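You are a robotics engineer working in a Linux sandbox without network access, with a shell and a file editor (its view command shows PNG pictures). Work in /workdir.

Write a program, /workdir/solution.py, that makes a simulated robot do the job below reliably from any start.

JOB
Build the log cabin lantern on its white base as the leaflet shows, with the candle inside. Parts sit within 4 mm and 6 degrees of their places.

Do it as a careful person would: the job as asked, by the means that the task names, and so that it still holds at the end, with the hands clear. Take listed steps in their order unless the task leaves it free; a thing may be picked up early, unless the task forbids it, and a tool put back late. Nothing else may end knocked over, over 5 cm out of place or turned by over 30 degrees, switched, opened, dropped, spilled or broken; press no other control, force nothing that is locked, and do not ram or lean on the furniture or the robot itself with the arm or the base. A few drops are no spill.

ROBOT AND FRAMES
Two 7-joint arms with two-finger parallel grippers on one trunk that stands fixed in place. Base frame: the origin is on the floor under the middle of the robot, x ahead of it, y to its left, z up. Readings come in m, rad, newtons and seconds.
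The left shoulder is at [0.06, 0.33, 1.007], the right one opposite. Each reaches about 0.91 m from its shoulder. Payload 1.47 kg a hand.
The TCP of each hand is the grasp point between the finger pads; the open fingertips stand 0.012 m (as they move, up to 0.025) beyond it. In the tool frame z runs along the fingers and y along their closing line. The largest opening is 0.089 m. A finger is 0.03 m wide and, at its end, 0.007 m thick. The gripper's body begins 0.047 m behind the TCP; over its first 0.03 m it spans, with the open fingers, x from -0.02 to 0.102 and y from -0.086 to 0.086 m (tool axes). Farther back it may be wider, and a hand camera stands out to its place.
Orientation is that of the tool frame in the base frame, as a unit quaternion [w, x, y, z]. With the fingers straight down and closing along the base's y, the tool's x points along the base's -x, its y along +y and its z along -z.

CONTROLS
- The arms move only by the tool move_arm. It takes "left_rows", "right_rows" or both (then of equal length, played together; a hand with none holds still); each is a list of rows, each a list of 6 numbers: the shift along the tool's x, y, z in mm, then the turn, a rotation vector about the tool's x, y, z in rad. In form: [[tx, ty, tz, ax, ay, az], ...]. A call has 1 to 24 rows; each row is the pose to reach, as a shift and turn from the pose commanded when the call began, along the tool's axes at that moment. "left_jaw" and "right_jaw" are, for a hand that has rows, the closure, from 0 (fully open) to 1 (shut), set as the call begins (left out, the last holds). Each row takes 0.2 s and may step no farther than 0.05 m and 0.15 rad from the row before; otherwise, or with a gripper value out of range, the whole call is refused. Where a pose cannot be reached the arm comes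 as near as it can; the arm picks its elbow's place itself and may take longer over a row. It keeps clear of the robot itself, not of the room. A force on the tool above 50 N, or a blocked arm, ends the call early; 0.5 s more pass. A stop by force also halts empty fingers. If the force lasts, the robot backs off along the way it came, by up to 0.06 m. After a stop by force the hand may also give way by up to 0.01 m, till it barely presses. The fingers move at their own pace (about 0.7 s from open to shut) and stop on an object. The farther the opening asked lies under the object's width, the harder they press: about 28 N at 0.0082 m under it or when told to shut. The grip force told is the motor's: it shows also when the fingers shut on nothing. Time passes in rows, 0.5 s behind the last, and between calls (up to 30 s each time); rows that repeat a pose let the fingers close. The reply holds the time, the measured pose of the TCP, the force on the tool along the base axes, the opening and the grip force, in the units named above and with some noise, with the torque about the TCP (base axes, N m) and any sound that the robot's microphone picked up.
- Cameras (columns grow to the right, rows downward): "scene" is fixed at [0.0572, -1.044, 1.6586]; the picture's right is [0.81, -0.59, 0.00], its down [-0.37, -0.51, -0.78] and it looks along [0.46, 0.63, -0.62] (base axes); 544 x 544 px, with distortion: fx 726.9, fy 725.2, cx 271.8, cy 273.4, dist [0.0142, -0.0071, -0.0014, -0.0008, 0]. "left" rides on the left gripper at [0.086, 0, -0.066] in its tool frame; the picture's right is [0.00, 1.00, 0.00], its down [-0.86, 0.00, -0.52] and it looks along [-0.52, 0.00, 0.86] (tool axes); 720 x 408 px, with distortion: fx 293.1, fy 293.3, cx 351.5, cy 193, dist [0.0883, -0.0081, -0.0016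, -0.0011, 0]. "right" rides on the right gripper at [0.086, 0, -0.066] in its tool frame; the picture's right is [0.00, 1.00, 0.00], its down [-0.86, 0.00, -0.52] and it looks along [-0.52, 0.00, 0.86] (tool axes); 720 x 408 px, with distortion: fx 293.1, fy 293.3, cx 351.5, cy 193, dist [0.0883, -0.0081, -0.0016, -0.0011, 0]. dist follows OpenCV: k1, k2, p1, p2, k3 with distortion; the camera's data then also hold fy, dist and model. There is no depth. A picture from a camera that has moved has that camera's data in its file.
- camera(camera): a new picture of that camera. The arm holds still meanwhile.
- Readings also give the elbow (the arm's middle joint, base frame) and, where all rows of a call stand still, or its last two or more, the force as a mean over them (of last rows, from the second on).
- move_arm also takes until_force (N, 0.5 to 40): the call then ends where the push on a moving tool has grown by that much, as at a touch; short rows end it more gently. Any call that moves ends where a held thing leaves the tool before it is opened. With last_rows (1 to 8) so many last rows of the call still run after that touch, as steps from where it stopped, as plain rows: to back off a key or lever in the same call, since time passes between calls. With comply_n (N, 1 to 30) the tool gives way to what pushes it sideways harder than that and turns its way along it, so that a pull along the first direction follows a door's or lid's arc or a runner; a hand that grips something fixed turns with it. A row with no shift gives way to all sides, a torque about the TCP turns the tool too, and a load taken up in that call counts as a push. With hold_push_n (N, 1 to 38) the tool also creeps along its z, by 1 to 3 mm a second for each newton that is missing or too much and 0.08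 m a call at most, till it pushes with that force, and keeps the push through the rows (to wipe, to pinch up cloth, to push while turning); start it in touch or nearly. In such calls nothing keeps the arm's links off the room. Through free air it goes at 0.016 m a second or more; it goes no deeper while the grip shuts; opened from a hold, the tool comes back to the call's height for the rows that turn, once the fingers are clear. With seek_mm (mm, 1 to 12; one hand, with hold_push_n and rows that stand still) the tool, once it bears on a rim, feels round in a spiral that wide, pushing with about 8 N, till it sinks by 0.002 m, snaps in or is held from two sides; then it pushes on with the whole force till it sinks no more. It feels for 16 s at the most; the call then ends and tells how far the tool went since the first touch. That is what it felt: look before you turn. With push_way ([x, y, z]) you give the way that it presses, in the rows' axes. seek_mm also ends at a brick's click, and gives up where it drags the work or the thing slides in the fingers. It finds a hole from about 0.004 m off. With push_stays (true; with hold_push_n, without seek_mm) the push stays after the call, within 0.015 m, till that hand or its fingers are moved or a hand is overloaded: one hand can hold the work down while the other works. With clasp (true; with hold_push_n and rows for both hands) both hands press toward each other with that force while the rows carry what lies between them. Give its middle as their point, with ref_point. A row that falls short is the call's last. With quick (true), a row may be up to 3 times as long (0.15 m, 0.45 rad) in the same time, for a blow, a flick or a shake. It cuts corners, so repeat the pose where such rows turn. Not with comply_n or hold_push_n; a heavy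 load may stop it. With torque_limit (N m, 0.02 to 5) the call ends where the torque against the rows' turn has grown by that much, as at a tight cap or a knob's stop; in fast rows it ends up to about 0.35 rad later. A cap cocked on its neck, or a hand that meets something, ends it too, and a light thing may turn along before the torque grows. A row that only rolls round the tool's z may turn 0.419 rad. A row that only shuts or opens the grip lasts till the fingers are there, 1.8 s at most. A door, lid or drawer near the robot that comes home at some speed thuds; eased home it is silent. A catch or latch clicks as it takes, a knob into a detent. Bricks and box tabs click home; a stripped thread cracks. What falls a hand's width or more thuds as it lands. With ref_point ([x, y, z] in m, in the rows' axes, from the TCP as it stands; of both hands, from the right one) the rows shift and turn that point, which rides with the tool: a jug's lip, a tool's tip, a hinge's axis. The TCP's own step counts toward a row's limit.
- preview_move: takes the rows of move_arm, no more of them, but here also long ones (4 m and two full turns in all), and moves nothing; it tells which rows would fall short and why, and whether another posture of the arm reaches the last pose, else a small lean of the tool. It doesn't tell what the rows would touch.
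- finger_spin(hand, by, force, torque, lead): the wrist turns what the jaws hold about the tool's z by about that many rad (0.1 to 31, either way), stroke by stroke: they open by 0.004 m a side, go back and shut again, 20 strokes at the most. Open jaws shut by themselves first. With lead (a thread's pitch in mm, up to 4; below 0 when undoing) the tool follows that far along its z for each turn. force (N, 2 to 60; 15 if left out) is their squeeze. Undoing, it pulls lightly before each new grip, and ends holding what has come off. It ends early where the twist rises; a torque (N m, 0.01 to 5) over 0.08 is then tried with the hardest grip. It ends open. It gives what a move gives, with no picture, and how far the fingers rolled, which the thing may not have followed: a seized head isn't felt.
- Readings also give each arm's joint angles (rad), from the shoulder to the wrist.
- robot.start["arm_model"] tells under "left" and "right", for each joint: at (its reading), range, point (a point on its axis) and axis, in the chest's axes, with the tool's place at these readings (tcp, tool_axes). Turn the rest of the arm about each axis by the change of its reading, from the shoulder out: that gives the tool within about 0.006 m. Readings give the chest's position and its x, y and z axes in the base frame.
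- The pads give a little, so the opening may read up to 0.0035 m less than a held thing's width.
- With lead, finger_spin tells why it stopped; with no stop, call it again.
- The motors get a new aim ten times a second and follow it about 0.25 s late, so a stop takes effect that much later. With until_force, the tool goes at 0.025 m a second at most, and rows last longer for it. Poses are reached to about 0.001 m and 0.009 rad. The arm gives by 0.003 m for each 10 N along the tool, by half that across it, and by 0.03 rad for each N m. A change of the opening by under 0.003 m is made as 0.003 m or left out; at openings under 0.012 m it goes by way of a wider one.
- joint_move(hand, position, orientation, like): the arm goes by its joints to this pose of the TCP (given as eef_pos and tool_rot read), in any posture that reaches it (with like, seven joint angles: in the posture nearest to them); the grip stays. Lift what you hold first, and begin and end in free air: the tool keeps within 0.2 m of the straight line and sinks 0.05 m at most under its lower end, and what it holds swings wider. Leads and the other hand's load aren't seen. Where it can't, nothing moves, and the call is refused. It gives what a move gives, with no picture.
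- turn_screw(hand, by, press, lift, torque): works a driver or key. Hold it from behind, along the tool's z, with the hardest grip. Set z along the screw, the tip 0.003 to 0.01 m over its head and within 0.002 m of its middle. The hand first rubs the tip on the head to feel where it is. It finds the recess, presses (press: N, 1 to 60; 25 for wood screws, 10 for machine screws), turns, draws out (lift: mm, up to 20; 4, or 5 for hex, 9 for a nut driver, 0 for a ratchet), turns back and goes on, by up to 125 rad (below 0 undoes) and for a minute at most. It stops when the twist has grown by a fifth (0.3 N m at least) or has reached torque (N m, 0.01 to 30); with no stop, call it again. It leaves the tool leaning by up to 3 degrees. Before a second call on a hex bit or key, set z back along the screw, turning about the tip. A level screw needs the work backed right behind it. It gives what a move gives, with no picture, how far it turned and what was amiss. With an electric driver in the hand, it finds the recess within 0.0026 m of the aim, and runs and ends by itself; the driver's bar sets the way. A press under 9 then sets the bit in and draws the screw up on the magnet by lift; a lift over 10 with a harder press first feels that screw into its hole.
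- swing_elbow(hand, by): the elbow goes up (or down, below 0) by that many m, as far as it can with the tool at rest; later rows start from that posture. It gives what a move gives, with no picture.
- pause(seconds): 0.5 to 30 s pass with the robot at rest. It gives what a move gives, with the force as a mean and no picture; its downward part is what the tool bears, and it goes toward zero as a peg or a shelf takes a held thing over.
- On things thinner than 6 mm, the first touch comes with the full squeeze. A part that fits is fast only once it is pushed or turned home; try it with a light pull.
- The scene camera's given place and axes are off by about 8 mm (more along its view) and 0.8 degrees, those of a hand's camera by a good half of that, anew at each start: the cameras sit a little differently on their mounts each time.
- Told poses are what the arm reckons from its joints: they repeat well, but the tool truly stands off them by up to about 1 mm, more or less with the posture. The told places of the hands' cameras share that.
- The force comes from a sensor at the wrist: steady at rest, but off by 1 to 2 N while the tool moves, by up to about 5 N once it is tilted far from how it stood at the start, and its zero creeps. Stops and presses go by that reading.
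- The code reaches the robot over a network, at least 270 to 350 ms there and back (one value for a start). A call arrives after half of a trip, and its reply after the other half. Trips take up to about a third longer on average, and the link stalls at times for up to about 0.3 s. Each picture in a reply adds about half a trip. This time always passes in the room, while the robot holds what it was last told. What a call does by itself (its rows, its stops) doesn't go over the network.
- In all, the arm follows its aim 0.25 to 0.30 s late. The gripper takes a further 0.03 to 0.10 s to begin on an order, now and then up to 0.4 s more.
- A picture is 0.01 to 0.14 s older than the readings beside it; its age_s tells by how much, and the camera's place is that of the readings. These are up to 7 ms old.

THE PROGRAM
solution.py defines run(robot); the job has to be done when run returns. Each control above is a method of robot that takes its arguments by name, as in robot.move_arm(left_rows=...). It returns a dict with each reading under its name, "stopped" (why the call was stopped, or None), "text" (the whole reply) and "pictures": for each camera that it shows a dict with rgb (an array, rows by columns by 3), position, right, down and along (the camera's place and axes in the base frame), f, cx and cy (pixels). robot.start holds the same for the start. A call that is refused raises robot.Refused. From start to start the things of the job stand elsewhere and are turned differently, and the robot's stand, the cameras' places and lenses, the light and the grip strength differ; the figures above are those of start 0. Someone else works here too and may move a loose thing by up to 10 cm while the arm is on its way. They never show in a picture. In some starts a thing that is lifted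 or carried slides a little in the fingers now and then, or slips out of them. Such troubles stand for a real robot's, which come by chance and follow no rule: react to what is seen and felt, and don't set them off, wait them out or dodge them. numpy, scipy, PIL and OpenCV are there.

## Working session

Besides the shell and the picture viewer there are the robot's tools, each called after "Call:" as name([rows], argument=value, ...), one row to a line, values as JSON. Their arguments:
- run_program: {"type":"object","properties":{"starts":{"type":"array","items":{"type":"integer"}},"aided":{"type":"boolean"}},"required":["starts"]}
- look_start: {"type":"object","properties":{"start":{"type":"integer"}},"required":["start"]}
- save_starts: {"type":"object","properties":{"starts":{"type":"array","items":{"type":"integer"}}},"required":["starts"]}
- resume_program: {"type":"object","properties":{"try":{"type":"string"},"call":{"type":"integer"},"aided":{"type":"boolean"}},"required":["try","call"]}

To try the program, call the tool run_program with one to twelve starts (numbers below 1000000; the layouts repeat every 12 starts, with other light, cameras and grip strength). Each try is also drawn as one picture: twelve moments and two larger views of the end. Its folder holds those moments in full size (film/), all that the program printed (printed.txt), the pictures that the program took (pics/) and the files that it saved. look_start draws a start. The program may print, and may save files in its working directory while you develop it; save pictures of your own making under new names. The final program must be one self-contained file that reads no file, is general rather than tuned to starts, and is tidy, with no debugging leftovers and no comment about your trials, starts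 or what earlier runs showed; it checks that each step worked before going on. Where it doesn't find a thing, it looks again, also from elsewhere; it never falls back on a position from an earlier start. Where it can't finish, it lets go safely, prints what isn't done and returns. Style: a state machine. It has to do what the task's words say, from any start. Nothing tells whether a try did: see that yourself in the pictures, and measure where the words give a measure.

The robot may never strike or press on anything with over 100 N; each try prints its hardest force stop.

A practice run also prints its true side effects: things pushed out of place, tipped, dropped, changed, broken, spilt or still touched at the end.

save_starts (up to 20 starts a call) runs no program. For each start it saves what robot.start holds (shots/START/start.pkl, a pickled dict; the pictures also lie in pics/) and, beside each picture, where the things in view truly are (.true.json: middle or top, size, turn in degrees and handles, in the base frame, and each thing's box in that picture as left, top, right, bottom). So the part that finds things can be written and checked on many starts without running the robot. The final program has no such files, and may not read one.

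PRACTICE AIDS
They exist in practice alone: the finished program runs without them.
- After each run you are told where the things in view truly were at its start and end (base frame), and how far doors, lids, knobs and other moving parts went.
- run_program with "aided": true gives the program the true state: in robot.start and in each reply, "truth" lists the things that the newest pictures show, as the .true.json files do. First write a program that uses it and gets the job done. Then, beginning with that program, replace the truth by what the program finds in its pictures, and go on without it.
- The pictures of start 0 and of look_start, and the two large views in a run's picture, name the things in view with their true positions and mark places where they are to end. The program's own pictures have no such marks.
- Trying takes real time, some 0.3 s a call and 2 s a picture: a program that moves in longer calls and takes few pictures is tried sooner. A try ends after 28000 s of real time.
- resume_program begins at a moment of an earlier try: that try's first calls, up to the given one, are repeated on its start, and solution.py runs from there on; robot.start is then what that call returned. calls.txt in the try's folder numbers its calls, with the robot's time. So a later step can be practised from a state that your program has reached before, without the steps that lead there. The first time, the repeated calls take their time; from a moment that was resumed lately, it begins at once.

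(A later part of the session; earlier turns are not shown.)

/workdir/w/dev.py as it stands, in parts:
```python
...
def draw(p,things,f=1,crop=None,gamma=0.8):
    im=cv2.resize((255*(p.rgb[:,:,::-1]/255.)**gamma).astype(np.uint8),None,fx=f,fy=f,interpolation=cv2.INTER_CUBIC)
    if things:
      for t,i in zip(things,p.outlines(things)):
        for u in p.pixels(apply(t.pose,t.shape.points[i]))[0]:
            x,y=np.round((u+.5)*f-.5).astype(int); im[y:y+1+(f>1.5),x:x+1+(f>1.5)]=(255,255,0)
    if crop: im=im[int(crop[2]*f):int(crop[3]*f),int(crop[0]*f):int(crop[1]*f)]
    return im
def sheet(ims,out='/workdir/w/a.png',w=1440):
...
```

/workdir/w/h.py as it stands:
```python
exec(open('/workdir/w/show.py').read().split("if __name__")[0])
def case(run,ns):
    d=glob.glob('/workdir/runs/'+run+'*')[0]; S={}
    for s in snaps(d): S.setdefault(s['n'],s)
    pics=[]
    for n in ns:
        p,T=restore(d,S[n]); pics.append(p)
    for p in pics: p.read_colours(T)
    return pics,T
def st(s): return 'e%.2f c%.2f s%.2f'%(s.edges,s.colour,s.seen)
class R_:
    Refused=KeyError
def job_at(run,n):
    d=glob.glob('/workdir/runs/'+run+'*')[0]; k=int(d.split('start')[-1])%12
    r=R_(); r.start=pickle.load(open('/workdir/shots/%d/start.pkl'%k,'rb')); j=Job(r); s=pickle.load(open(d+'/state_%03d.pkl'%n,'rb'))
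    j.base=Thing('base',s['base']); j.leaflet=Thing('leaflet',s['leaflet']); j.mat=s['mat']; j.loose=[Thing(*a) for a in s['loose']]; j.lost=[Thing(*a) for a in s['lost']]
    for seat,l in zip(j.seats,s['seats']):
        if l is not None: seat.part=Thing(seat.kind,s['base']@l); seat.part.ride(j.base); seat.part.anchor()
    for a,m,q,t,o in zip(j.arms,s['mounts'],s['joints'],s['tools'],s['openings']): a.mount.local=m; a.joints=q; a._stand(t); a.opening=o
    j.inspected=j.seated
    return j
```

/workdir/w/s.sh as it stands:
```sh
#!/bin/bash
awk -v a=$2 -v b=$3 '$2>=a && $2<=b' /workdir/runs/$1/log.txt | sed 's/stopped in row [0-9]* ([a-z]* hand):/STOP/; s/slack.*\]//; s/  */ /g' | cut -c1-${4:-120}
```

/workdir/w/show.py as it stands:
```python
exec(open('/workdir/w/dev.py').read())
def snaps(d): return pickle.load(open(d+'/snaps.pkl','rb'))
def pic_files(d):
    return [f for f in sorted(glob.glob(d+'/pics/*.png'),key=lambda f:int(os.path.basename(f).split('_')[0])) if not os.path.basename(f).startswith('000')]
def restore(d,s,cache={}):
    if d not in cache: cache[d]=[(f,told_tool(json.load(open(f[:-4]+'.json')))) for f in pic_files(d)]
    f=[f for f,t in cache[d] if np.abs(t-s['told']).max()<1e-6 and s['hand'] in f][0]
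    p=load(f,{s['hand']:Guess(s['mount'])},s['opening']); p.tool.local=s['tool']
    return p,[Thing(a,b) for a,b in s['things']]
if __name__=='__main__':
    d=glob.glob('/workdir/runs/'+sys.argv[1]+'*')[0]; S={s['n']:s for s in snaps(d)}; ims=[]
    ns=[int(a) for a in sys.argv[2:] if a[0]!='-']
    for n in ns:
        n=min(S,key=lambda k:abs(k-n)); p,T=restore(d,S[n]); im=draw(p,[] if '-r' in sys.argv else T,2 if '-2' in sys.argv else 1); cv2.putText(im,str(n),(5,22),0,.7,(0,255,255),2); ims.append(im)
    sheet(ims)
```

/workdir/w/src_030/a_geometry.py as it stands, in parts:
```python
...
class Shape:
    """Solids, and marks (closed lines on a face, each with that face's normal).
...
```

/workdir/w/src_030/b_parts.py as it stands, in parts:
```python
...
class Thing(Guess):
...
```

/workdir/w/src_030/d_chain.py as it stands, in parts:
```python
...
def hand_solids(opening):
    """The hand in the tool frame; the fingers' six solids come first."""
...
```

```bash
cd /workdir && sed -n 140,359p src/h_plan.py
```

```text
    tool: np.ndarray
    strain: float
    empty: np.ndarray
    empty_joints: np.ndarray
    loaded: np.ndarray
    loaded_joints: np.ndarray
    aloft: bool


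@dataclass(eq=False)
class Transfer:
    planner: "Planner"
    part: Thing
    arm: Arm
    hold: np.ndarray
    width: float
    pick: Access
    goal: np.ndarray
    drop: Access
    cost: float


def cheapest(plans):
    return min(filter(None, plans), key=lambda plan: plan.cost, default=None)


class Planner:
    """Plans transfers of one part among the other things, unlike those that have failed.

    The part is not laid down near the point `shun`.
    """

    def __init__(self, arms, part, others, mat, failed, shun=None):
        self.arms, self.part, self.others, self.mat, self.failed = arms, part, others, mat, failed
        self.room, self.shun = Room(others), shun

    @staticmethod
    def rough_costs(arm, places, holds):
        """For each place and hold: the strain by reach and view alone; inf where the table is in the way."""
        tools = places[:, None] @ holds.tools
        lowest = np.empty(tools.shape[:2])
        for width in np.unique(holds.widths):
            corners = np.vstack([s.corners for s in hand_solids(round(width))[:4] + hand_solids(round(width))[6:8]])
            rows = tools[:, holds.widths == width, 2]
            lowest[:, holds.widths == width] = (rows[..., :3] @ corners.T).min(-1) + rows[..., 3]
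        spare = arm.chain.spare(tools)
        costs = stretch(spare) + (np.maximum(70 - tools[..., 2, :3] @ CAMERA[:3, 3], 0) / 30) ** 2
        return np.where((spare > 6) & (lowest > TABLE + 0.3), costs, np.inf)

    def access(self, arm, place, hold, width, near=None, aloft=False):
        """None where the hand cannot take or leave the part at this place with this hold."""
        tool, hand = place @ hold, hand_solids(round(min(width + PLAY, WIDEST)))
        room = Room([Thing(self.part.kind, place)])
        if self.room.gap(tool, hand[:4], 9) < (8 if aloft else 0.2) or room.gap(tool, hand[4:], 6) < 3:
            return None
        leeway = self.room.gap(tool, hand[4:], 16)
        if leeway < (12 if aloft else 4):
            return None
        joints, strain = arm.chain.posture(tool, near, 0.15)
        if joints is None or self.room.forearm_gap(*arm.chain.place(joints)[1:]) < 10:
            return None
        lift = 0 if aloft else LIFT + SAG.get(self.part.kind, 0)
        loaded = shifted(tool, lift * EZ)
        loaded_joints, loaded_strain = arm.chain.posture(loaded, joints, 10)
        if loaded_joints is None or np.abs(loaded_joints - joints).max() > 0.6:
            return None
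        if min(self.room.gap(shifted(tool, share * lift * EZ), hand, 3) for share in (0.25, 0.6, 1)) < 1:
            return None
        upward, wanted = unit(EZ - tool[2, 1] * tool[:3, 1]), 25 if aloft else 12
        for way in (-tool[:3, 2],) if aloft else (upward, unit(upward - tool[:3, 2]), -tool[:3, 2]):
            for distance in range(10, 120, 10):
                empty = shifted(tool, distance * way)
                gap = min(r.gap(empty, hand, wanted + 2) for r in (room, self.room))
                if gap < 1.5 or gap > wanted:
                    break
            empty_joints, empty_strain = arm.chain.posture(empty, joints, 10) if gap > wanted else (None, 0)
            if empty_joints is not None and np.abs(empty_joints - joints).max() < 0.6:
                strain = max(strain, loaded_strain, empty_strain) + ((16 - leeway) / 5) ** 2
                return Access(tool, strain, empty, empty_joints, loaded, loaded_joints, aloft)
        return None

    def best(self, start, goals, extras, holds, vet=lambda transfer, index: 0.0, aloft=(False, False), arms=None):
        """The cheapest transfer from the start to one of the goals, each of which has an extra cost.

        `vet` gives the further cost of a transfer that has been found to the goal of that index.
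        `aloft` tells whether the start and the goals are places in the air.
        """
        options, arms = [], arms or self.arms
        for number, arm in enumerate(arms):
            at_start = self.rough_costs(arm, start[None], holds)[0] + holds.costs
            for failure in (plan for plan in self.failed if plan.arm is arm):
                tools = start @ holds.tools
                near = np.linalg.norm(tools[:, :3, 3] - failure.pick.tool[:3, 3], axis=1) < 50
                at_start += 3 * (near & (np.sum(tools[:, :3, :3] * failure.pick.tool[:3, :3], (1, 2)) > 2.8))
            usable = np.argsort(at_start)[:np.isfinite(at_start).sum()]
            turns = np.arccos(np.clip((np.sum(goals[:, :3, :3] * start[:3, :3], (1, 2)) - 1) / 2, -1, 1))
            costs = self.rough_costs(arm, goals, holds.only(usable)) + at_start[usable]
            costs += (extras + 0.1 * turns ** 2)[:, None]
            goal, hold = np.nonzero(np.isfinite(costs))
            options.append(np.c_[costs[goal, hold], np.full(len(goal), number), goal, usable[hold]])
        options = np.vstack(options)
        picks, misses, best, checks = {}, Counter(), None, 800
        for cost, *indices in options[np.argsort(options[:, 0])]:
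            number, goal, index = map(int, indices)
            arm, hold, width = arms[number], holds.tools[index], holds.widths[index]
            if checks < 0 or (best and cost > best.cost - 0.3):
                break
            if (number, index) not in picks:
                picks[number, index], checks = self.access(arm, start, hold, width, None, aloft[0]), checks - 0.3
            pick = picks[number, index]
            if pick is None or misses[number, index] > 40:
                continue
            drop, checks = self.access(arm, goals[goal], hold, width, pick.loaded_joints, aloft[1]), checks - 1
            misses[number, index] += 1
            if drop:
                cost += 0.5 * (pick.strain + drop.strain)
                cost += 0.1 * np.abs(pick.loaded_joints - drop.loaded_joints).max() ** 2
                transfer = Transfer(self, self.part, arm, hold, width, pick, goals[goal], drop, cost)
                if best is None or cost < best.cost:
                    transfer.cost += vet(transfer, goal)
                if transfer.cost < (best.cost if best else np.inf):
                    best, checks = transfer, min(checks, 100)
        return best

    def direct(self, start, seat):
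        holds, goals = holds_at(self.part.kind, start), seat @ symmetries_of(self.part.kind)
        return self.best(start, goals, np.zeros(len(goals)), holds.only(holds.exact))

    def free_places(self, rest, near):
        """Some poses on the mat, of the part lying like this, with room round them; and their costs."""
        room = 2 * ndimage.distance_transform_edt(height_map(self.others) <= TABLE)
        spots, places, costs = box(range(520, 800, 20), range(-600, 601, 20), [TABLE]), [], []
        for yaw in range(0, 360, 30):
            lying = turn(EZ, yaw) @ rest
            points = spots[:, None] + apply(lying, self.part.shape.skin[:60])
            gaps = room[cells_of(points)].min(1)
            cost = np.linalg.norm(spots - near, axis=1) / 300 + np.maximum(60 - gaps, 0) / 25
            cost[(gaps < 22) | ~within(points, self.mat, 25).all(1)] = np.inf
            if self.shun is not None:
                cost += 3 * (np.linalg.norm(spots - self.shun, axis=1) < 220)
            for _ in range(6):
                if np.isfinite(cost.min()):
                    places.append(shifted(lying, spots[cost.argmin()]))
                    costs.append(cost.min())
                    cost[np.linalg.norm(spots - spots[cost.argmin()], axis=1) < 70] = np.inf
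        return np.array(places).reshape(-1, 4, 4), np.array(costs)

    @cached_property
    def upright_places(self):
        return self.free_places(np.eye(4), self.part.middle)

    def aside(self):
        """A transfer that sets the part upright on a free place of the mat."""
        return self.best(self.part.pose, *self.upright_places, holds_at(self.part.kind, self.part.pose))

    def nearer(self):
        """A transfer that lays the part, as it lies now, where it is easier to reach."""
        start, rests = self.part.pose, rests_of(self.part.kind)
        rest = rests[np.argmax(rests[:, 2, :3] @ start[2, :3])]
        places, extras = self.free_places(rest, (600, start[1, 3], TABLE))
        return self.best(start, places, 3 * extras, holds_at(self.part.kind, start))

    def slid(self, x):
        """A transfer that draws the part over the mat toward the robot, as near to that x as there is room."""
        start, solids = self.part.pose, self.part.shape.solids
        room = Room([other for other in self.others if other.carrier is not self.part])
        needed = room.gap(start, solids, 16, False) - 1
        shifts = np.array([shift for shift in box(range(-150, -19, 10), range(-40, 41, 20), [0])
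                           if all(room.gap(shifted(start, share * shift), solids, 16, False) > needed
                                  for share in (0.25, 0.5, 0.75, 1))]).reshape(-1, 3)
        places = np.array([shifted(start, shift) for shift in shifts]).reshape(-1, 4, 4)
        extras = np.abs(places[:, 0, 3] - x) / 10 + np.abs(shifts[:, 1]) / 40
        return self.best(start, places, extras, holds_of(self.part.kind))

    def taken_over(self, taker, place, hand):
        """A transfer out of another hand, which holds the part at this place, to the mat."""
        planner = Planner([taker], self.part, self.others + [hand], self.mat, self.failed)
        return planner.best(place, *self.upright_places, holds_of(self.part.kind), aloft=(True, False))

    def handed(self):
        """A transfer to a place in the air, from which the other hand can set the part upright on the mat."""
        start, shape, plans = self.part.pose, self.part.shape, []
        for giver, taker in itertools.permutations(self.arms):
            def vet(first, _):
                hand = Thing("hand", first.drop.tool, hand_shape(round(first.width)))
                second = self.taken_over(taker, first.goal, hand)
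                return second.cost if second else np.inf

            places = np.array([pose(spot) @ turn(EX, tilt * giver.side) @ turn(EZ, yaw) @ pose(-shape.middle)
                               for spot in box((570, 630), (-200, 0, 200), (870, 920, 980))
                               for tilt in (0, 35, 70) for yaw in range(0, 360, 30)])
            places = places[[self.room.gap(place, shape.solids, 50) > 45 for place in places]]
            extras = (places[:, 2, :3] @ shape.middle + places[:, 2, 3] - 870) / 80
            plans.append(self.best(start, places, extras, holds_at(self.part.kind, start), vet, (False, True), [giver]))
        return cheapest(plans)

    def staged(self, seat, spare_seats):
        """A transfer to a place (on the mat, or a spare seat) from which the part can go to its seat."""
        kind, start = self.part.kind, self.part.pose
        twins = symmetries_of(kind)
        places, extras = self.upright_places
        if len(spare_seats):
            places = np.vstack([places] + [place @ twins for place in spare_seats])
            extras = np.r_[extras, np.zeros(len(places) - len(extras))]
        onward = np.full(len(places), np.inf)
        holds = holds_of(kind).only(holds_of(kind).exact)
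        for arm in self.arms:
            at_seat = self.rough_costs(arm, seat @ twins, holds).min(0) + holds.costs
            usable = np.argsort(at_seat)[:400]
            for twin in twins[::len(twins) // 2] if kind in ROUND else twins:
                costs = self.rough_costs(arm, places @ twin, holds.only(usable)) + at_seat[usable]
                onward = np.minimum(onward, costs.min(1, initial=np.inf))
        places, extras, onward = (array[np.isfinite(onward)] for array in (places, extras, onward))

        @lru_cache(maxsize=None)
        def further(index):
            second = self.direct(places[index], seat)
            return second.cost - onward[index] if second else np.inf

        return self.best(start, places, 3 + extras + onward, holds_at(kind, start), lambda _, index: further(index))
```

```bash
cd /workdir && cat > solution.py <<'E'
def run(robot):
    print(robot.start["t"], robot.start["right_joint angles"], robot.start["right_eef_pos"])
    robot.camera(camera="scene")
E
```

```text
(no output)
```

Call:
resume_program(try="030_start103", call=294)

```text
start 103: the program ran to its end; ended at 650 s after 1 calls; force stops 0; side effects: none; picture: runs/033_start103/film.png
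truly, at the start (base frame, m): cabin base middle [0.721, -0.065, 0.755], turned -91.0 degrees; battery candle middle [0.575, 0.059, 0.758], turned -71.0 degrees; long dark log middle [0.654, 0.218, 0.751], turned -92.0 degrees; long dark log middle [0.819, 0.198, 0.751], turned -104.0 degrees; short log middle [0.572, -0.244, 0.751], turned -4.0 degrees; short log middle [0.6, -0.295, 0.751], turned 0.0 degrees; long pale log middle [0.545, 0.224, 0.751], turned -90.0 degrees; long pale log middle [0.698, 0.235, 0.751], turned -90.0 degrees; short log middle [0.594, -0.35, 0.751], turned 5.0 degrees; short log middle [0.596, -0.416, 0.751], turned 2.0 degrees; long pale log middle [0.593, 0.234, 0.751], turned -93.0 degrees; long pale log middle [0.75, 0.241, 0.751], turned -85.0 degrees; gable middle [0.601, 0.397, 0.773], turned -5.0 degrees; gable middle [0.759, -0.495, 0.773], turned -5.0 degrees; ridge beam middle [0.877, -0.295, 0.76], turned -69.0 degrees; roof board middle [0.553, -0.09, 0.751], turned -94.0 degrees
truly, at the end (base frame, m): cabin base middle [0.721, -0.065, 0.755], turned -91.0 degrees; long dark log middle [0.772, -0.041, 0.767], turned -91.0 degrees; short log middle [0.72, -0.11, 0.778], turned -1.0 degrees; short log middle [0.724, 0.03, 0.778], turned -1.0 degrees; long pale log middle [0.772, -0.041, 0.81], turned -91.0 degrees; short log middle [0.723, 0.03, 0.8], turned -1.0 degrees; short log middle [0.721, -0.11, 0.8], turned -1.0 degrees; long pale log middle [0.772, -0.041, 0.789], turned -91.0 degrees; long pale log middle [0.672, -0.039, 0.81], turned -91.0 degrees; gable middle [0.723, 0.03, 0.844], turned -1.0 degrees; gable middle [0.721, -0.11, 0.844], turned -1.0 degrees; ridge beam middle [0.877, -0.295, 0.76],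 turned -69.0 degrees; roof board middle [0.553, -0.09, 0.751], turned -94.0 degrees; roof board middle [0.746, -0.345, 0.751], turned -81.0 degrees; chimney middle [0.881, 0.359, 0.758], turned -77.0 degrees; fir tree middle [0.62, -0.537, 0.781], turned -86.0 degrees
649.4 [-0.494, 0.791, 0.686, 1.566, -1.314, 0.48, 1.096] [0.7929, -0.2983, 0.8846]
```

```bash
cd /workdir && python3 w/sum.py 030_start107 | cut -c1-150 | head -70; grep survey runs/030_start10*/log.txt | cut -c1-220
```

```text
== 030_start107 1367 597  The lantern is built.
   122 45 plan dark log [827.5 234.2 739.2] final [762. -26.9 755.7] left z [ 3. -4. -9.] [ 2. -5. -9.] w 22.8 at [-22.8 -4. 33.7] cost 1.2 cp
     143 55 see dark log e0.86 c0.71 s0.85 moved [ 0.1 -0.7 3.9 -0.5 -0. 0.2] 
      heights 3.6 3.5 3.5  162  62  dark log [
   165 65 plan dark log [648.2 263.1 739.1] final [662. -28.1 755.6] left z [ -0. -2. -10.] [ 0. -2. -10.] w 22.8 at [ 3.1 0. 28.5] cost 0.1 c
     180 74 see dark log e0.78 c0.62 s0.86 moved [-2.1 0. 3.6 -0.1 0.2 0.1] 
      heights 3.5 3.2 3.3  199  81  dark log [
     204 85 BASE [-2.6 -0. -0.1 0. -0. -0. ]
     204 85 see dark log e0.72 c0.64 s1.00 moved [ 3.1 0.2 -0.4 -0.1 0.2 -0.2] 
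   335 145 plan pale log [751.2 235.3 739.1] final [662.5 -25.6 777.2] left z [ 0. -2. -10.] [ 0. -2. -10.] w 22.8 at [-3.1 -0. 28.5] cost 0.0
     357 156 see pale log e0.66 c0.73 s0.89 moved [ 1.6 0.1 3.7 0.6 -0.3 0.1] 
      heights 4.1 4.2 4.1 3.9 3.9  389 168  pale log [
      heights 3.9 4.0 3.6 3.6 3.8  421 181  pale log [
      heights 7.1 3.8 3.5  440 189  pale log [
   575 252 plan pale log [707.1 240.5 738.9] final [661.6 -23.3 799. ] left z [ 0. -2. -10.] [ 0. -2. -10.] w 22.8 at [-3.1 -0. 28.5] cost 0.1
     597 263 see pale log e0.68 c0.53 s0.89 moved [ 2. 0.1 3.9 0.5 -0.5 0.1] 
      heights 4.3 4.2 4.2 4.3 4.2  634 277  pale log [
      heights 4.4 4.1 4.4 4.4 4.2  666 290  pale log [
      heights 4.1 4.0 4.2 4.3 4.3  699 303  pale log [
     699 303 PUT_BACK
     712 310 lose pale log [707.7 240.1 738.9]
     727 317 gather upright [('pale log', ([708.1, 239.4, 750.6]), ([-0., 0., 1.]), 'e0.70 c0.90')]
     750 324 insp ok short log [-0.7 1.8 0.3 0.4 -0.3 0. ] e0.73 c0.46 s1.48 abs 2.9
   750 324 plan pale log [708.8 238.1 739.8] final [662.1 -22.3 798.9] left z [ 0. 0. -10.] [ -0. -0. -10.] w 22.8 at [-20. 0. 26.2] cost 0.2 
     774 335 BASE [-0.5 -0.7 -0.6 -0. -0. 0. ]
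     774 335 see pale log e0.85 c0.55 s0.89 moved [-1.6 0.2 3.5 0.7 -0. 0. ] 
      heights 3.5 3.5 3.5 3.6 3.6  808 347  pale log [
      heights 8.9 3.4 3.5  827 355  pale log [
     832 359 seated pale log [ 3. -1.6 0.1 -1. -0.1 -0.2]
     850 367 insp ok dark log [ 0.3 2.6 -0.6 -1.3 -0.1 -0.6] e0.25 c0.38 s0.64 abs 2.9
      heights 2.7 2.8 2.7  897 384  gable [629
      heights 4.1 1.7 0.6  943 404  gable [ 75
      heights 9.5 -0.6 1245 545  tree [ 626
      heights 4.2 3.9 3.6 3.4 1296 568  chimney [8
   worst seat 3.4 inspected 2.9
runs/030_start100/log.txt:  39  20   survey 19 [] [934.  117.4] [array([-3.2,  2.3,  4.3, -0.1,  0.1, -0.3]), array([-1.2,  5.3,  1.3,  0.6, -0.2,  0. ])] cpu 29.0
runs/030_start101/log.txt:  41  20   survey 19 [] [901.3 138.3] [array([ 1.9,  0.4, -0.8,  0.3, -0.1,  0.5]), array([-0.3, -0.9,  4.2,  0.3, -0.2,  0. ])] cpu 28.0
runs/030_start102/log.txt:  42  20   survey 19 [] [930.2  90.2] [array([ 1.6, -0.5,  5.3,  0. ,  0.1,  0.1]), array([-1.3, -1.8,  1.3,  0. ,  0.1,  0. ])] cpu 27.3
runs/030_start103/log.txt:  40  20   survey 19 [] [916.5  73.8] [array([ 1.2, -1.2,  1.9, -0. ,  0.4,  0.4]), array([ 0.4,  0.3, -7.9, -0.1,  0.2,  0.5])] cpu 24.3
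runs/030_start104/log.txt:  39  20   survey 19 [] [929.  183.5] [array([-2.6,  4.2, -2.8,  0.6, -0.3, -0. ]), array([ 4.6, -1.1, -1.9, -0. ,  0.3,  0.1])] cpu 26.8
runs/030_start105/log.txt:  41  20   survey 19 [] [965.3  28.2] [array([-0.8, -3.6, -3.1, -0.3,  0. ,  0.1]), array([ 6.7,  2.1, -8.8,  0.4, -0.2,  0.5])] cpu 27.3
runs/030_start106/log.txt:  44  22   survey 19 [] [891.1 119.6] [array([ 7.4, -2.2, -1.4, -0.3, -0.4, -0. ]), array([-0.3, -0. ,  3.5,  0.1,  0.2,  0.7])] cpu 27.2
runs/030_start107/log.txt:  44  22   survey 19 [] [947.3  80.4] [array([  6.5,   1.5, -10.7,   0.4,   0.3,  -0.2]), array([-0.2, -0.8,  6.1, -0.1, -0.1,  0.1])] cpu 29.9
```

```bash
cd /workdir && w/s.sh 030_start107 43 86 150; python3 w/show.py 030_start107 49 55 57 74 -2 >/dev/null; python3 - <<'E'
import cv2
im=cv2.imread('/workdir/w/a.png'); print(im.shape)
h=816
cv2.imwrite('/workdir/w/a.png',im[h:3*h:1][:,:])
E
```

```text
 119 43 join r 0 [ 626.1 -163.9 1028.5] F [ 0.1 -0.2 -0.7] w88.8 
 122 44 join r 0 [ 626.5 -163.8 878.9] F [ 0.1 -0.5 -1. ] w88.8 
 122 45 insp ok candle [ 0.3 -0.3 -0.5 -0.1 -0.1 -0. ] e0.74 c0.75 s1.86 abs 0.7
 122 45 CHOOSE
 122 45 plan dark log [827.5 234.2 739.2] final [762. -26.9 755.7] left z [ 3. -4. -9.] [ 2. -5. -9.] w 22.8 at [-22.8 -4. 33.7] cost 1.2 cpu 0.2
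 122 45 APPROACH
 128 46 join r 0 [ 450. -450.3 980.6] F [0.1 0.1 0.1] w88.8 
 129 47 move l 1 [450. 449.9 980. ] F [ 0. -0.3 -0.2] w31.4 
 133 48 join l 0 [812.5 253.3 801.8] F [-0.5 -0.8 -0.1] w31.4 
 133 49 see dark log e0.84 c0.82 s0.99 moved [-0.2 0.4 -0.2 0. -0. -0. ] 
 133 49 GRASP
 136 50 move l 10 [817.7 255.5 774.5] F [ 0. -0.4 -0.1] w31.4 
 138 51 move l 3 [817.9 255.5 771.8] F [-1. 0. 2.7] w31.8 
 139 52 move l 1 [818. 255.5 771.5] F [-0.7 -0.4 2.2] w22.9 
 139 52 CARRY
 141 53 move l 6 [817.7 255.1 810.5] F [-0.3 -0.4 -0.7] w22.9 
 143 54 join l 0 [757.8 -4.1 829.9] F [-0.5 -0.1 -0.8] w22.9 
 143 54 LINE_UP
 143 55 see dark log e0.86 c0.71 s0.85 moved [ 0.1 -0.7 3.9 -0.5 -0. 0.2] 
 146 56 move l 8 [757.4 -3.2 804.8] F [-0.3 -0.5 -0.6] w22.9 
 146 57 see dark log e0.83 c0.71 s0.85 moved [ 0. -0. -0.1 -0. 0. -0. ] 
 146 57 LOWER
 151 58 move l 15 [757.3 -3.6 787.7] F [-2.5 0.6 3.4] w22.9 
 151 58 height 3.6
 155 59 move l 13 [758.1 -3.8 787.5] F [-2.6 0.9 4.9] w22.9 
 156 60 move l 6 [757.4 -2.9 787.6] F [-0.3 -0.5 0.1] w22.9 STOP the force on the tool changed by as much as was asked; the c
 156 60 height 3.5
 160 61 move l 13 [757.5 -2.8 787.6] F [-1.5 -0.1 2.8] w22.9 
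 162 62 move l 6 [757.7 -2.8 787.6] F [-0.1 -0.4 0.1] w22.9 STOP the force on the tool changed by as much as was asked; the c
 162 62 height 3.5
 162 62 CENTRE
 162 62 RELEASE
 163 63 move l 1 [757.5 -3.3 788. ] F [0.3 0.7 1.1] w31.4 
 165 64 move l 4 [752.7 -3.7 817.3] F [-0.3 -0.4 -0.4] w31.4 
 165 65 see dark log e0.89 c0.68 s0.97 moved [-0.2 0.7 -0.3 0. -0. -0. ] 
 165 65 seated dark log [-0.6 0.6 -0.3 0. -0. -0. ]
 165 65 CHOOSE
 165 65 plan dark log [648.2 263.1 739.1] final [662. -28.1 755.6] left z [ -0. -2. -10.] [ 0. -2. -10.] w 22.8 at [ 3.1 0. 28.5] cost 0.1 cpu 0.0
 165 65 APPROACH
 167 66 join l 0 [700.7 130.9 887.6] F [-0.2 -0.2 0.2] w31.4 
 169 67 join l 0 [647.9 266.6 797.1] F [-0.1 -0.4 0. ] w31.4 
 169 68 see dark log e0.85 c0.71 s1.00 moved [ 0.7 0.2 -0.1 -0. -0. 0. ] 
 169 68 GRASP
 173 69 move l 10 [648.4 265.8 769.1] F [-0.1 -0.1 -0.6] w31.4 
 174 70 move l 3 [647.6 267.7 766.8] F [-0.4 -0.7 0.6] w31.4 
 175 71 move l 1 [647.8 268.1 767.3] F [ 0.5 -0.1 2.1] w22.9 
 175 71 CARRY
 177 72 move l 6 [647.8 267.9 806.5] F [-0.2 -0.4 -0.6] w22.9 
 180 73 join l 0 [661.2 -25.3 824.1] F [-0.2 -0.2 -0.6] w22.9 
 180 73 LINE_UP
 180 74 see dark log e0.78 c0.62 s0.86 moved [-2.1 0. 3.6 -0.1 0.2 0.1] 
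 183 75 move l 7 [662.2 -23. 801.2] F [-0.4 -0.3 -0.7] w22.9 
 183 76 see dark log e0.77 c0.60 s0.86 moved [-0. 0. 0.1 0.2 0. 0. ] 
 183 76 LOWER
 188 77 move l 15 [662.4 -23.7 783.5] F [-0.4 -0.3 0.1] w22.9 STOP the force on the tool changed by as much as was asked; the 
 188 77 height 3.5
 192 78 move l 13 [660.8 -22.6 783.5] F [ 0.8 -3.1 1.5] w22.9 
 194 79 move l 6 [660.8 -22.6 783.2] F [-0.2 -3.1 0.5] w22.9 STOP the force on the tool changed by as much as was asked; the c
 194 79 height 3.2
 197 80 move l 13 [661.5 -19. 783.3] F [-1.4 -1.2 2.5] w22.9 
 199 81 move l 6 [661.7 -19.1 783.3] F [-1.8 0.8 1.6] w22.9 STOP the force on the tool changed by as much as was asked; the c
 199 81 height 3.3
 199 81 CENTRE
 200 82 move l 3 [661.8 -20.9 784.1] F [-2.9 3.5 2.4] w22.9 
 200 82 RELEASE
 202 83 move l 1 [661.7 -20.9 784. ] F [-0.2 -0.3 -0.4] w31.1 
 204 84 move l 4 [662.1 -22.3 813.7] F [-0.2 -0.3 -0.5] w31.1 
 204 85 BASE [-2.6 -0. -0.1 0. -0. -0. ]
 204 85 see dark log e0.72 c0.64 s1.00 moved [ 3.1 0.2 -0.4 -0.1 0.2 -0.2] 
 204 85 seated dark log [-0.2 -0.3 -0.2 -0.1 0.1 0.3]
 204 85 CHOOSE
 204 85 INSPECT
 207 86 join l 0 [661.6 -23.1 974.2] F [-0.5 -0.4 -0.8] w31.1 
(3264, 1440, 3)
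```

View /workdir/w/a.png

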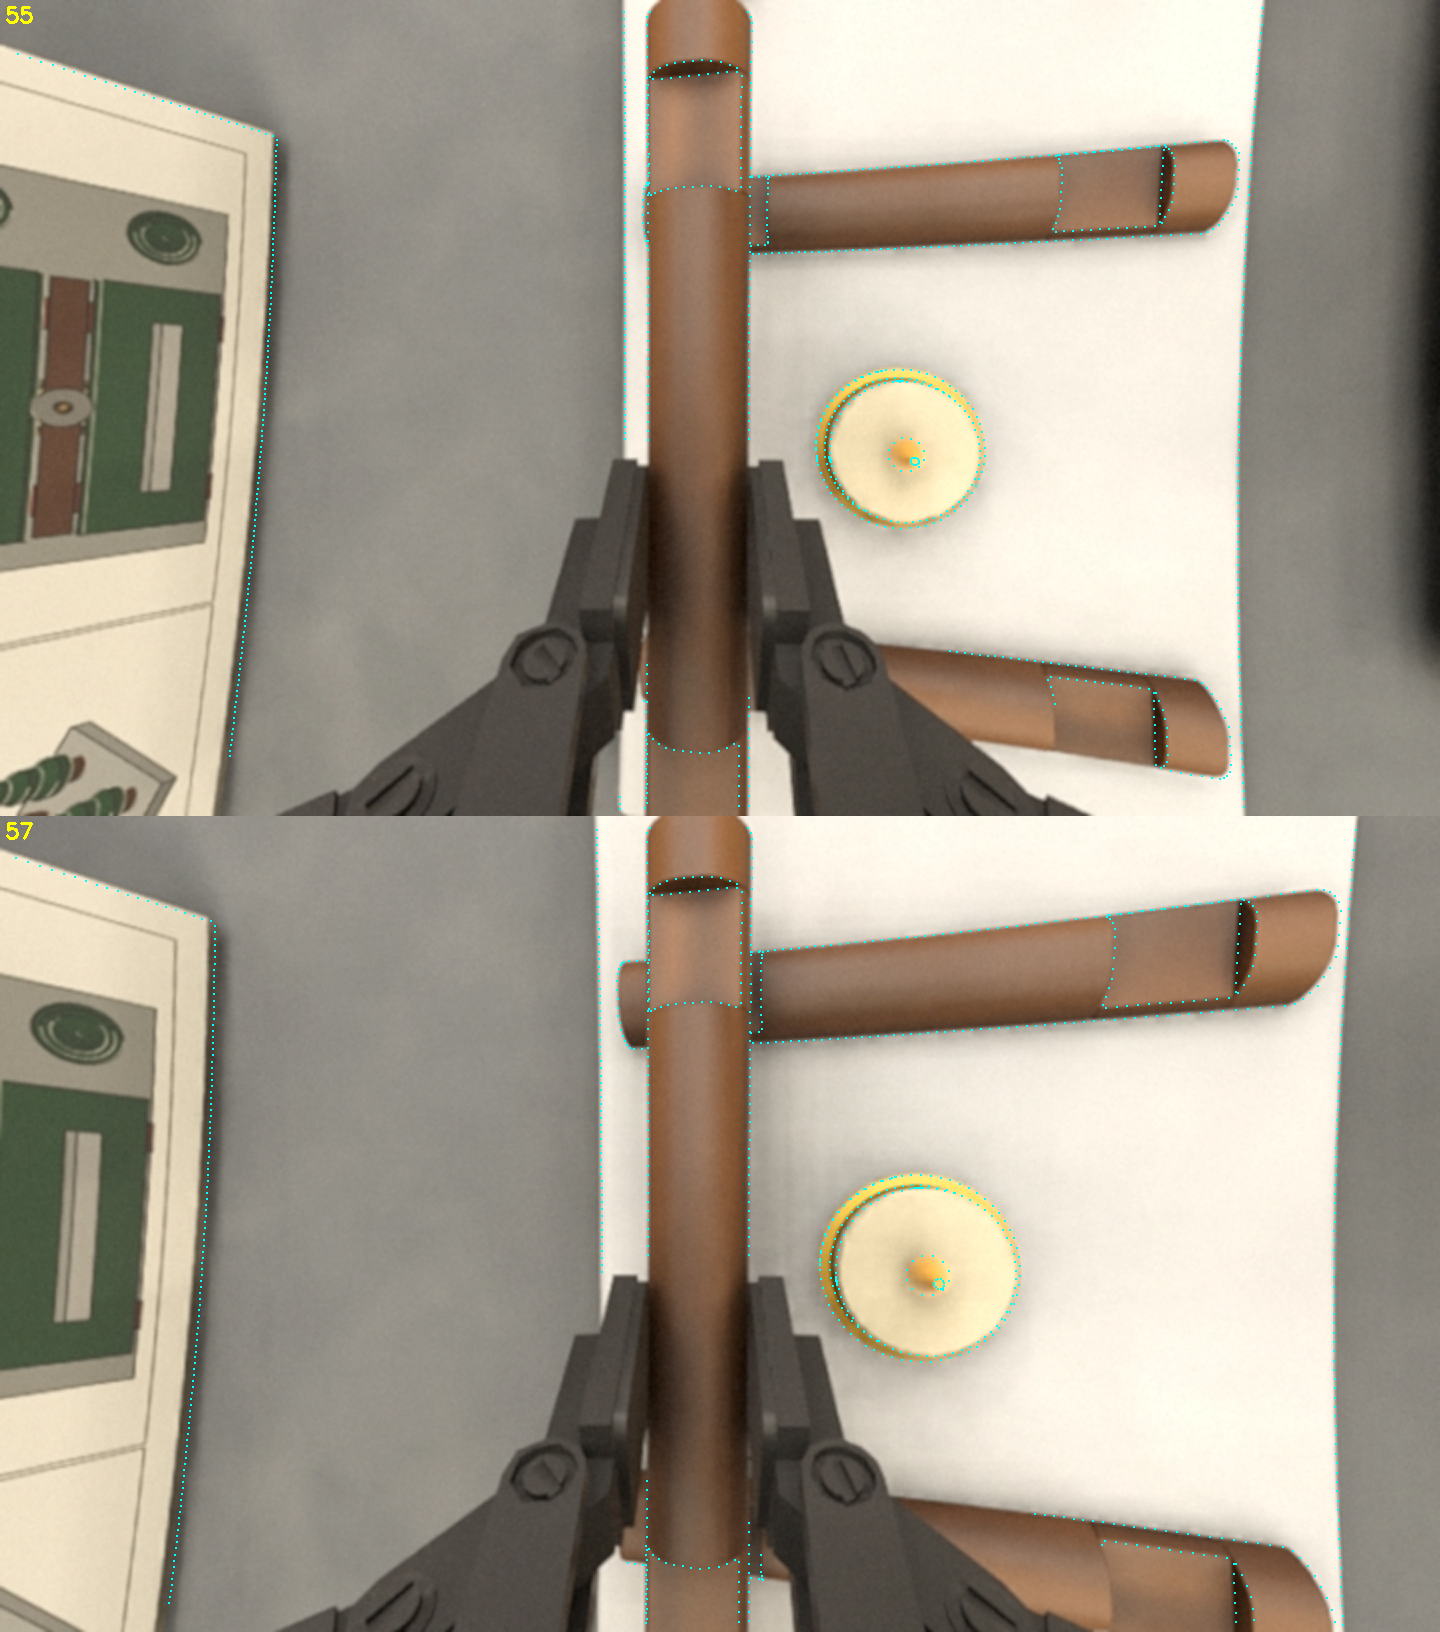

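```bash
cd /workdir && cat > w/t62.py <<'E'
exec(open('/workdir/w/h.py').read())
ims=[]
for run,ns in (('030_start107',(7,49,74)),('030_start105',(7,))):
  d=glob.glob('/workdir/runs/'+run)[0]; S={}
  for s in snaps(d): S.setdefault(s['n'],s)
  print(sorted(S)[:12])
  for n in ns:
    n=min(S,key=lambda k:abs(k-n)); p,T=restore(d,S[n]); p.robot=[]
    F=Thing('fingers',p.tool.pose,Shape(hand_solids(round(S[n]['opening'],1))[:4]))
    ims.append(draw(p,[F],2,(90,630,190,408),0.5))
sheet(ims,w=1080)
E
OMP_NUM_THREADS=1 python3 w/t62.py
```

```text
[3, 6, 9, 11, 14, 17, 20, 22, 26, 31, 33, 37]
[3, 5, 7, 9, 12, 15, 18, 20, 24, 29, 31, 35]
```

View /workdir/w/a.png

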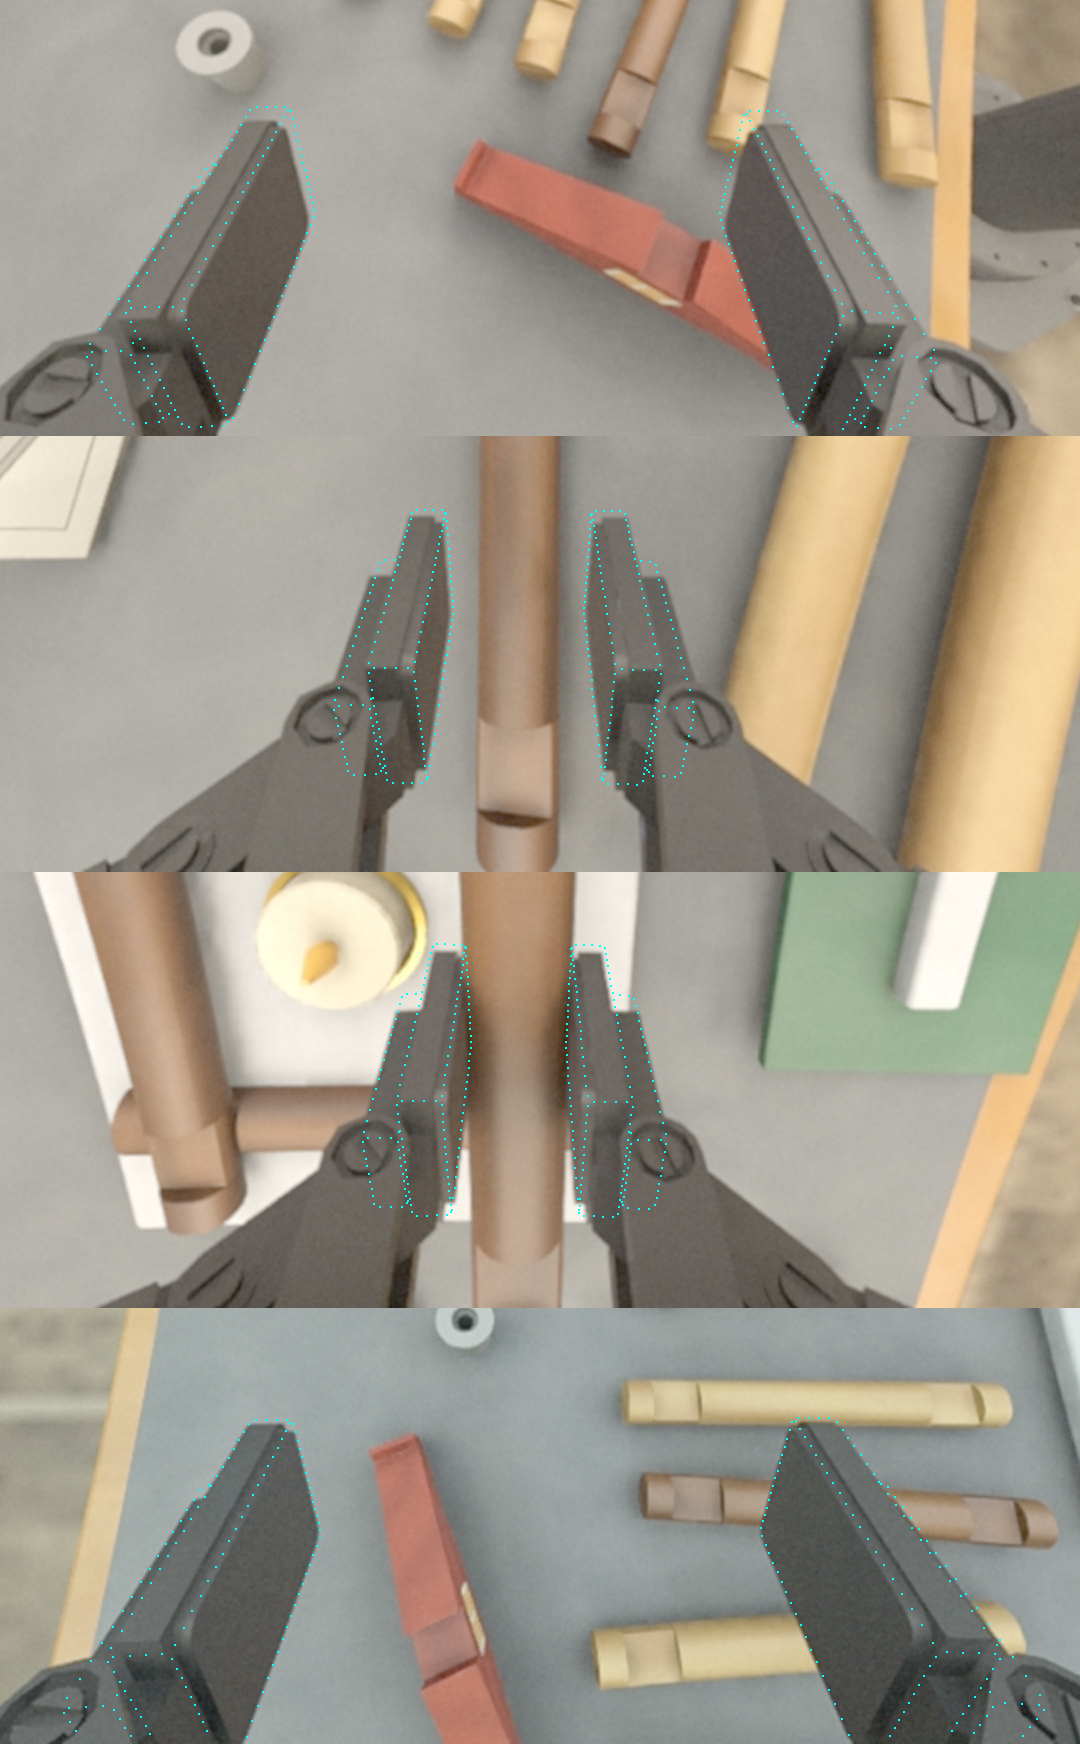

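```bash
cd /workdir && sed -n 1,220p src/a_geometry.py
```

```text
import itertools
from collections import Counter
from dataclasses import dataclass
from functools import cached_property, lru_cache

import cv2
import numpy as np
from scipy import ndimage
from scipy.spatial import ConvexHull
from scipy.spatial.transform import Rotation

# --------------------------------------------------------------------------------------
# Poses (4 x 4 matrices; all lengths in this program are in mm)
# --------------------------------------------------------------------------------------

EX, EY, EZ = np.eye(3)


def unit(v):
    return v / np.maximum(np.linalg.norm(v, axis=-1, keepdims=True), 1e-12)


def pose(position=(0, 0, 0), rotation=None):
    result = np.eye(4)
    result[:3, 3] = position
    if rotation is not None:
        result[:3, :3] = rotation
    return result


def turn(axis, degrees):
    return pose(rotation=cv2.Rodrigues(np.radians(degrees) * np.asarray(axis, float))[0])


def inverse(t):
    return pose(-t[:3, :3].T @ t[:3, 3], t[:3, :3].T)


def apply(t, points):
    return points @ t[:3, :3].T + t[:3, 3]


def to_twist(t):
    """A pose as its shift (mm) and its rotation vector (rad)."""
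    return np.r_[t[:3, 3], Rotation.from_matrix(t[:3, :3]).as_rotvec()]


def from_twist(twist):
    return pose(twist[:3], cv2.Rodrigues(np.array(twist[3:], float))[0])


def from_twists(twists):
    result = np.tile(np.eye(4), (len(twists), 1, 1))
    result[:, :3, :3], result[:, :3, 3] = Rotation.from_rotvec(twists[:, 3:]).as_matrix(), twists[:, :3]
    return result


def spread(shift, degrees):
    """Sizes of a twist's six parts, from mm and degrees (one number or three of each)."""
    return np.r_[np.broadcast_to(shift, 3), np.radians(np.broadcast_to(degrees, 3))]


def between(a, b, share):
    return a @ from_twist(share * to_twist(inverse(a) @ b))


def apart(a, b):
    """Distance (mm) and angle (degrees) between two poses."""
    cosine = (np.sum(a[:3, :3] * b[:3, :3]) - 1) / 2
    return np.linalg.norm(a[:3, 3] - b[:3, 3]), np.degrees(np.arccos(np.clip(cosine, -1, 1)))


def shifted(t, by):
    return pose(by) @ t


def heading(t):
    return np.degrees(np.arctan2(t[1, 0], t[0, 0]))


# --------------------------------------------------------------------------------------
# Shapes: unions of convex solids, with the edges that a camera can see on them
# --------------------------------------------------------------------------------------

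MAT, WHITE, PALE, DARK, RED, GREEN, CREAM, GREY, BLACK = range(9)


class Solid:
    """The convex hull of some points, in one colour."""

    def __init__(self, points, colour):
        points = np.asarray(points, float)
        hull = ConvexHull(points)
        _, first, face = np.unique(np.round(hull.equations, 4) + 0.0, axis=0,
                                   return_index=True, return_inverse=True)
        face = face.ravel()
        self.colour = colour
        self.corners = points[hull.vertices]
        self.normals, self.offsets = hull.equations[first, :3], hull.equations[first, 3]
        self.middle = (self.corners.min(0) + self.corners.max(0)) / 2
        self.radius = np.linalg.norm(self.corners - self.middle, axis=1).max()
        self._points, self._hull, self._face = points, hull, face

    def edges(self):
        """Each edge's two ends and the normals of the two faces that meet there."""
        hull, face = self._hull, self._face
        return [(*self._points[np.delete(hull.simplices[i], k)], *self.normals[face[[i, j]]])
                for i, beside in enumerate(hull.neighbors) for k, j in enumerate(beside)
                if j > i and face[i] != face[j]]

    def scatter(self, area, chance):
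        """Points all over the surface, one for each such area, beside their normals."""
        a, b, c = self._points[self._hull.simplices].transpose(1, 0, 2)
        sizes = np.linalg.norm(np.cross(b - a, c - a), axis=1) / 2
        i = np.searchsorted(np.cumsum(sizes), np.arange(area / 2, sizes.sum(), area))
        u, v = np.sort(chance.random((2, len(i), 1)), axis=0)
        return np.c_[u * a[i] + (v - u) * b[i] + (1 - v) * c[i], self.normals[self._face[i]]]

    def distance(self, points):
        """Signed distance of points from the solid (a little short beside its edges)."""
        return (points @ self.normals.T + self.offsets).max(-1)

    def entry(self, eye, rays, skin=0.0):
        """Where each ray from the eye enters the solid, in ray lengths (inf where it misses)."""
        rate = rays @ self.normals.T
        rate[np.abs(rate) < 1e-9] = 1e-9
        cut = -(self.normals @ eye + self.offsets - skin) / rate
        near = np.where(rate < 0, cut, -np.inf).max(1)
        far = np.where(rate > 0, cut, np.inf).min(1)
        return np.where((near < far) & (far > 0), near, np.inf)


class Shape:
    """Solids, and marks (closed lines on a face, each with that face's normal).
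    Of a rounded shape only the contour shows.

    Its edge points and skin points are shuffled, so the first few of them are a fair sample.
    """

    SPACING = 2.0
    SHARP = np.cos(np.radians(35))

    def __init__(self, solids, marks=(), rounded=False):
        self.solids = solids
        self.corners = np.vstack([s.corners for s in solids])
        self.middle = (self.corners.min(0) + self.corners.max(0)) / 2
        self.radius = np.linalg.norm(self.corners - self.middle, axis=1).max()
        rows = [self._true_edges(solid) for solid in solids]
        for line, normal in marks:
            samples = self._sample([(a, b, normal, normal) for a, b in zip(line, np.roll(line, 1, 0))])
            rows.append(np.c_[samples, np.ones(len(samples)), np.full(len(samples), BLACK)])
        chance = np.random.default_rng(0)
        rows = chance.permutation(np.vstack(rows))
        self.points, self.tangents, self.left, self.right = np.split(rows[:, :12], 4, axis=1)
        self.sharp, self.edge_colours = (rows[:, 12] > 0) & (not rounded), rows[:, 13].astype(int)
        rows = []
        for solid in solids:
            skin = solid.scatter(max(3, self.radius / 10), chance)
            bare = self.distance(skin[:, :3] + 0.3 * skin[:, 3:]) > 0.1
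            rows.append(np.c_[skin, np.full(len(skin), solid.colour)][bare])
        rows = chance.permutation(np.vstack(rows))
        self.skin, self.facing, self.colours = rows[:, :3], rows[:, 3:6], rows[:, 6].astype(int)
        self.colour = np.bincount(self.colours).argmax()
        self.cloud = np.vstack([self.corners, self.points[self.sharp][::2], self.skin[::2]])

    def _sample(self, edges):
        rows = []
        for a, b, left, right in edges:
            count = max(1, round(np.linalg.norm(b - a) / self.SPACING))
            points = a + np.outer((np.arange(count) + 0.5) / count, b - a)
            rows.append(np.c_[points, np.tile(np.r_[unit(b - a), left, right], (count, 1))])
        return np.vstack(rows)

    def _true_edges(self, solid):
        """The solid's edges, less those that a neighbour buries or continues flush."""
        rows = self._sample(solid.edges())
        points, left, right = rows[:, :3], rows[:, 6:9], rows[:, 9:12]
        sharp = np.sum(left * right, 1) < self.SHARP
        others = [s for s in self.solids if s is not solid]
        kin = [s for s in others if s.colour == solid.colour]

        def filled(way, among):
            probes = points + 0.25 * unit(way)
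            return np.any([s.distance(probes) < 0 for s in among] + [np.zeros(len(points), bool)], axis=0)

        outside = filled(left + right, others)
        flush = (filled(left - 0.4 * right, kin) | filled(right - 0.4 * left, kin)) & ~outside
        buried = filled(left - right, others) & filled(right - left, others) & outside
        keep = np.where(sharp, ~flush & ~buried, ~outside)
        return np.c_[rows, sharp, np.full(len(rows), solid.colour)][keep]

    def distance(self, points):
        return np.min([s.distance(points) for s in self.solids], axis=0)


def box(x, y, z):
    return np.array(list(itertools.product(x, y, z)), float)


def rounded_box(x, y, z, radius):
    angles = np.radians([0, 30, 60, 90])
    ball = radius * np.array([(np.cos(a) * np.cos(b), np.sin(a) * np.cos(b), np.sin(b))
                              for a in angles for b in angles[:3]] + [(0, 0, 1)])
    signs = box(*[(-1, 1)] * 3)
    return np.vstack([corner + sign * (ball - radius) for corner, sign in zip(box(x, y, z), signs)])


def circle(radius, z, at=(0, 0), sides=32):
    a = np.arange(sides) * 2 * np.pi / sides
    return np.c_[at[0] + radius * np.cos(a), at[1] + radius * np.sin(a), np.full(sides, z)]


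def turned(profile, at=(0, 0), sides=32):
    """Points of a round body from its (radius, z) profile."""
    return np.vstack([circle(radius, z, at, sides) for radius, z in profile])


def prism(profile, half):
    """Points of a slab with this (x, z) profile."""
    return np.array([(x, y, z) for x, z in profile for y in (-half, half)], float)
```

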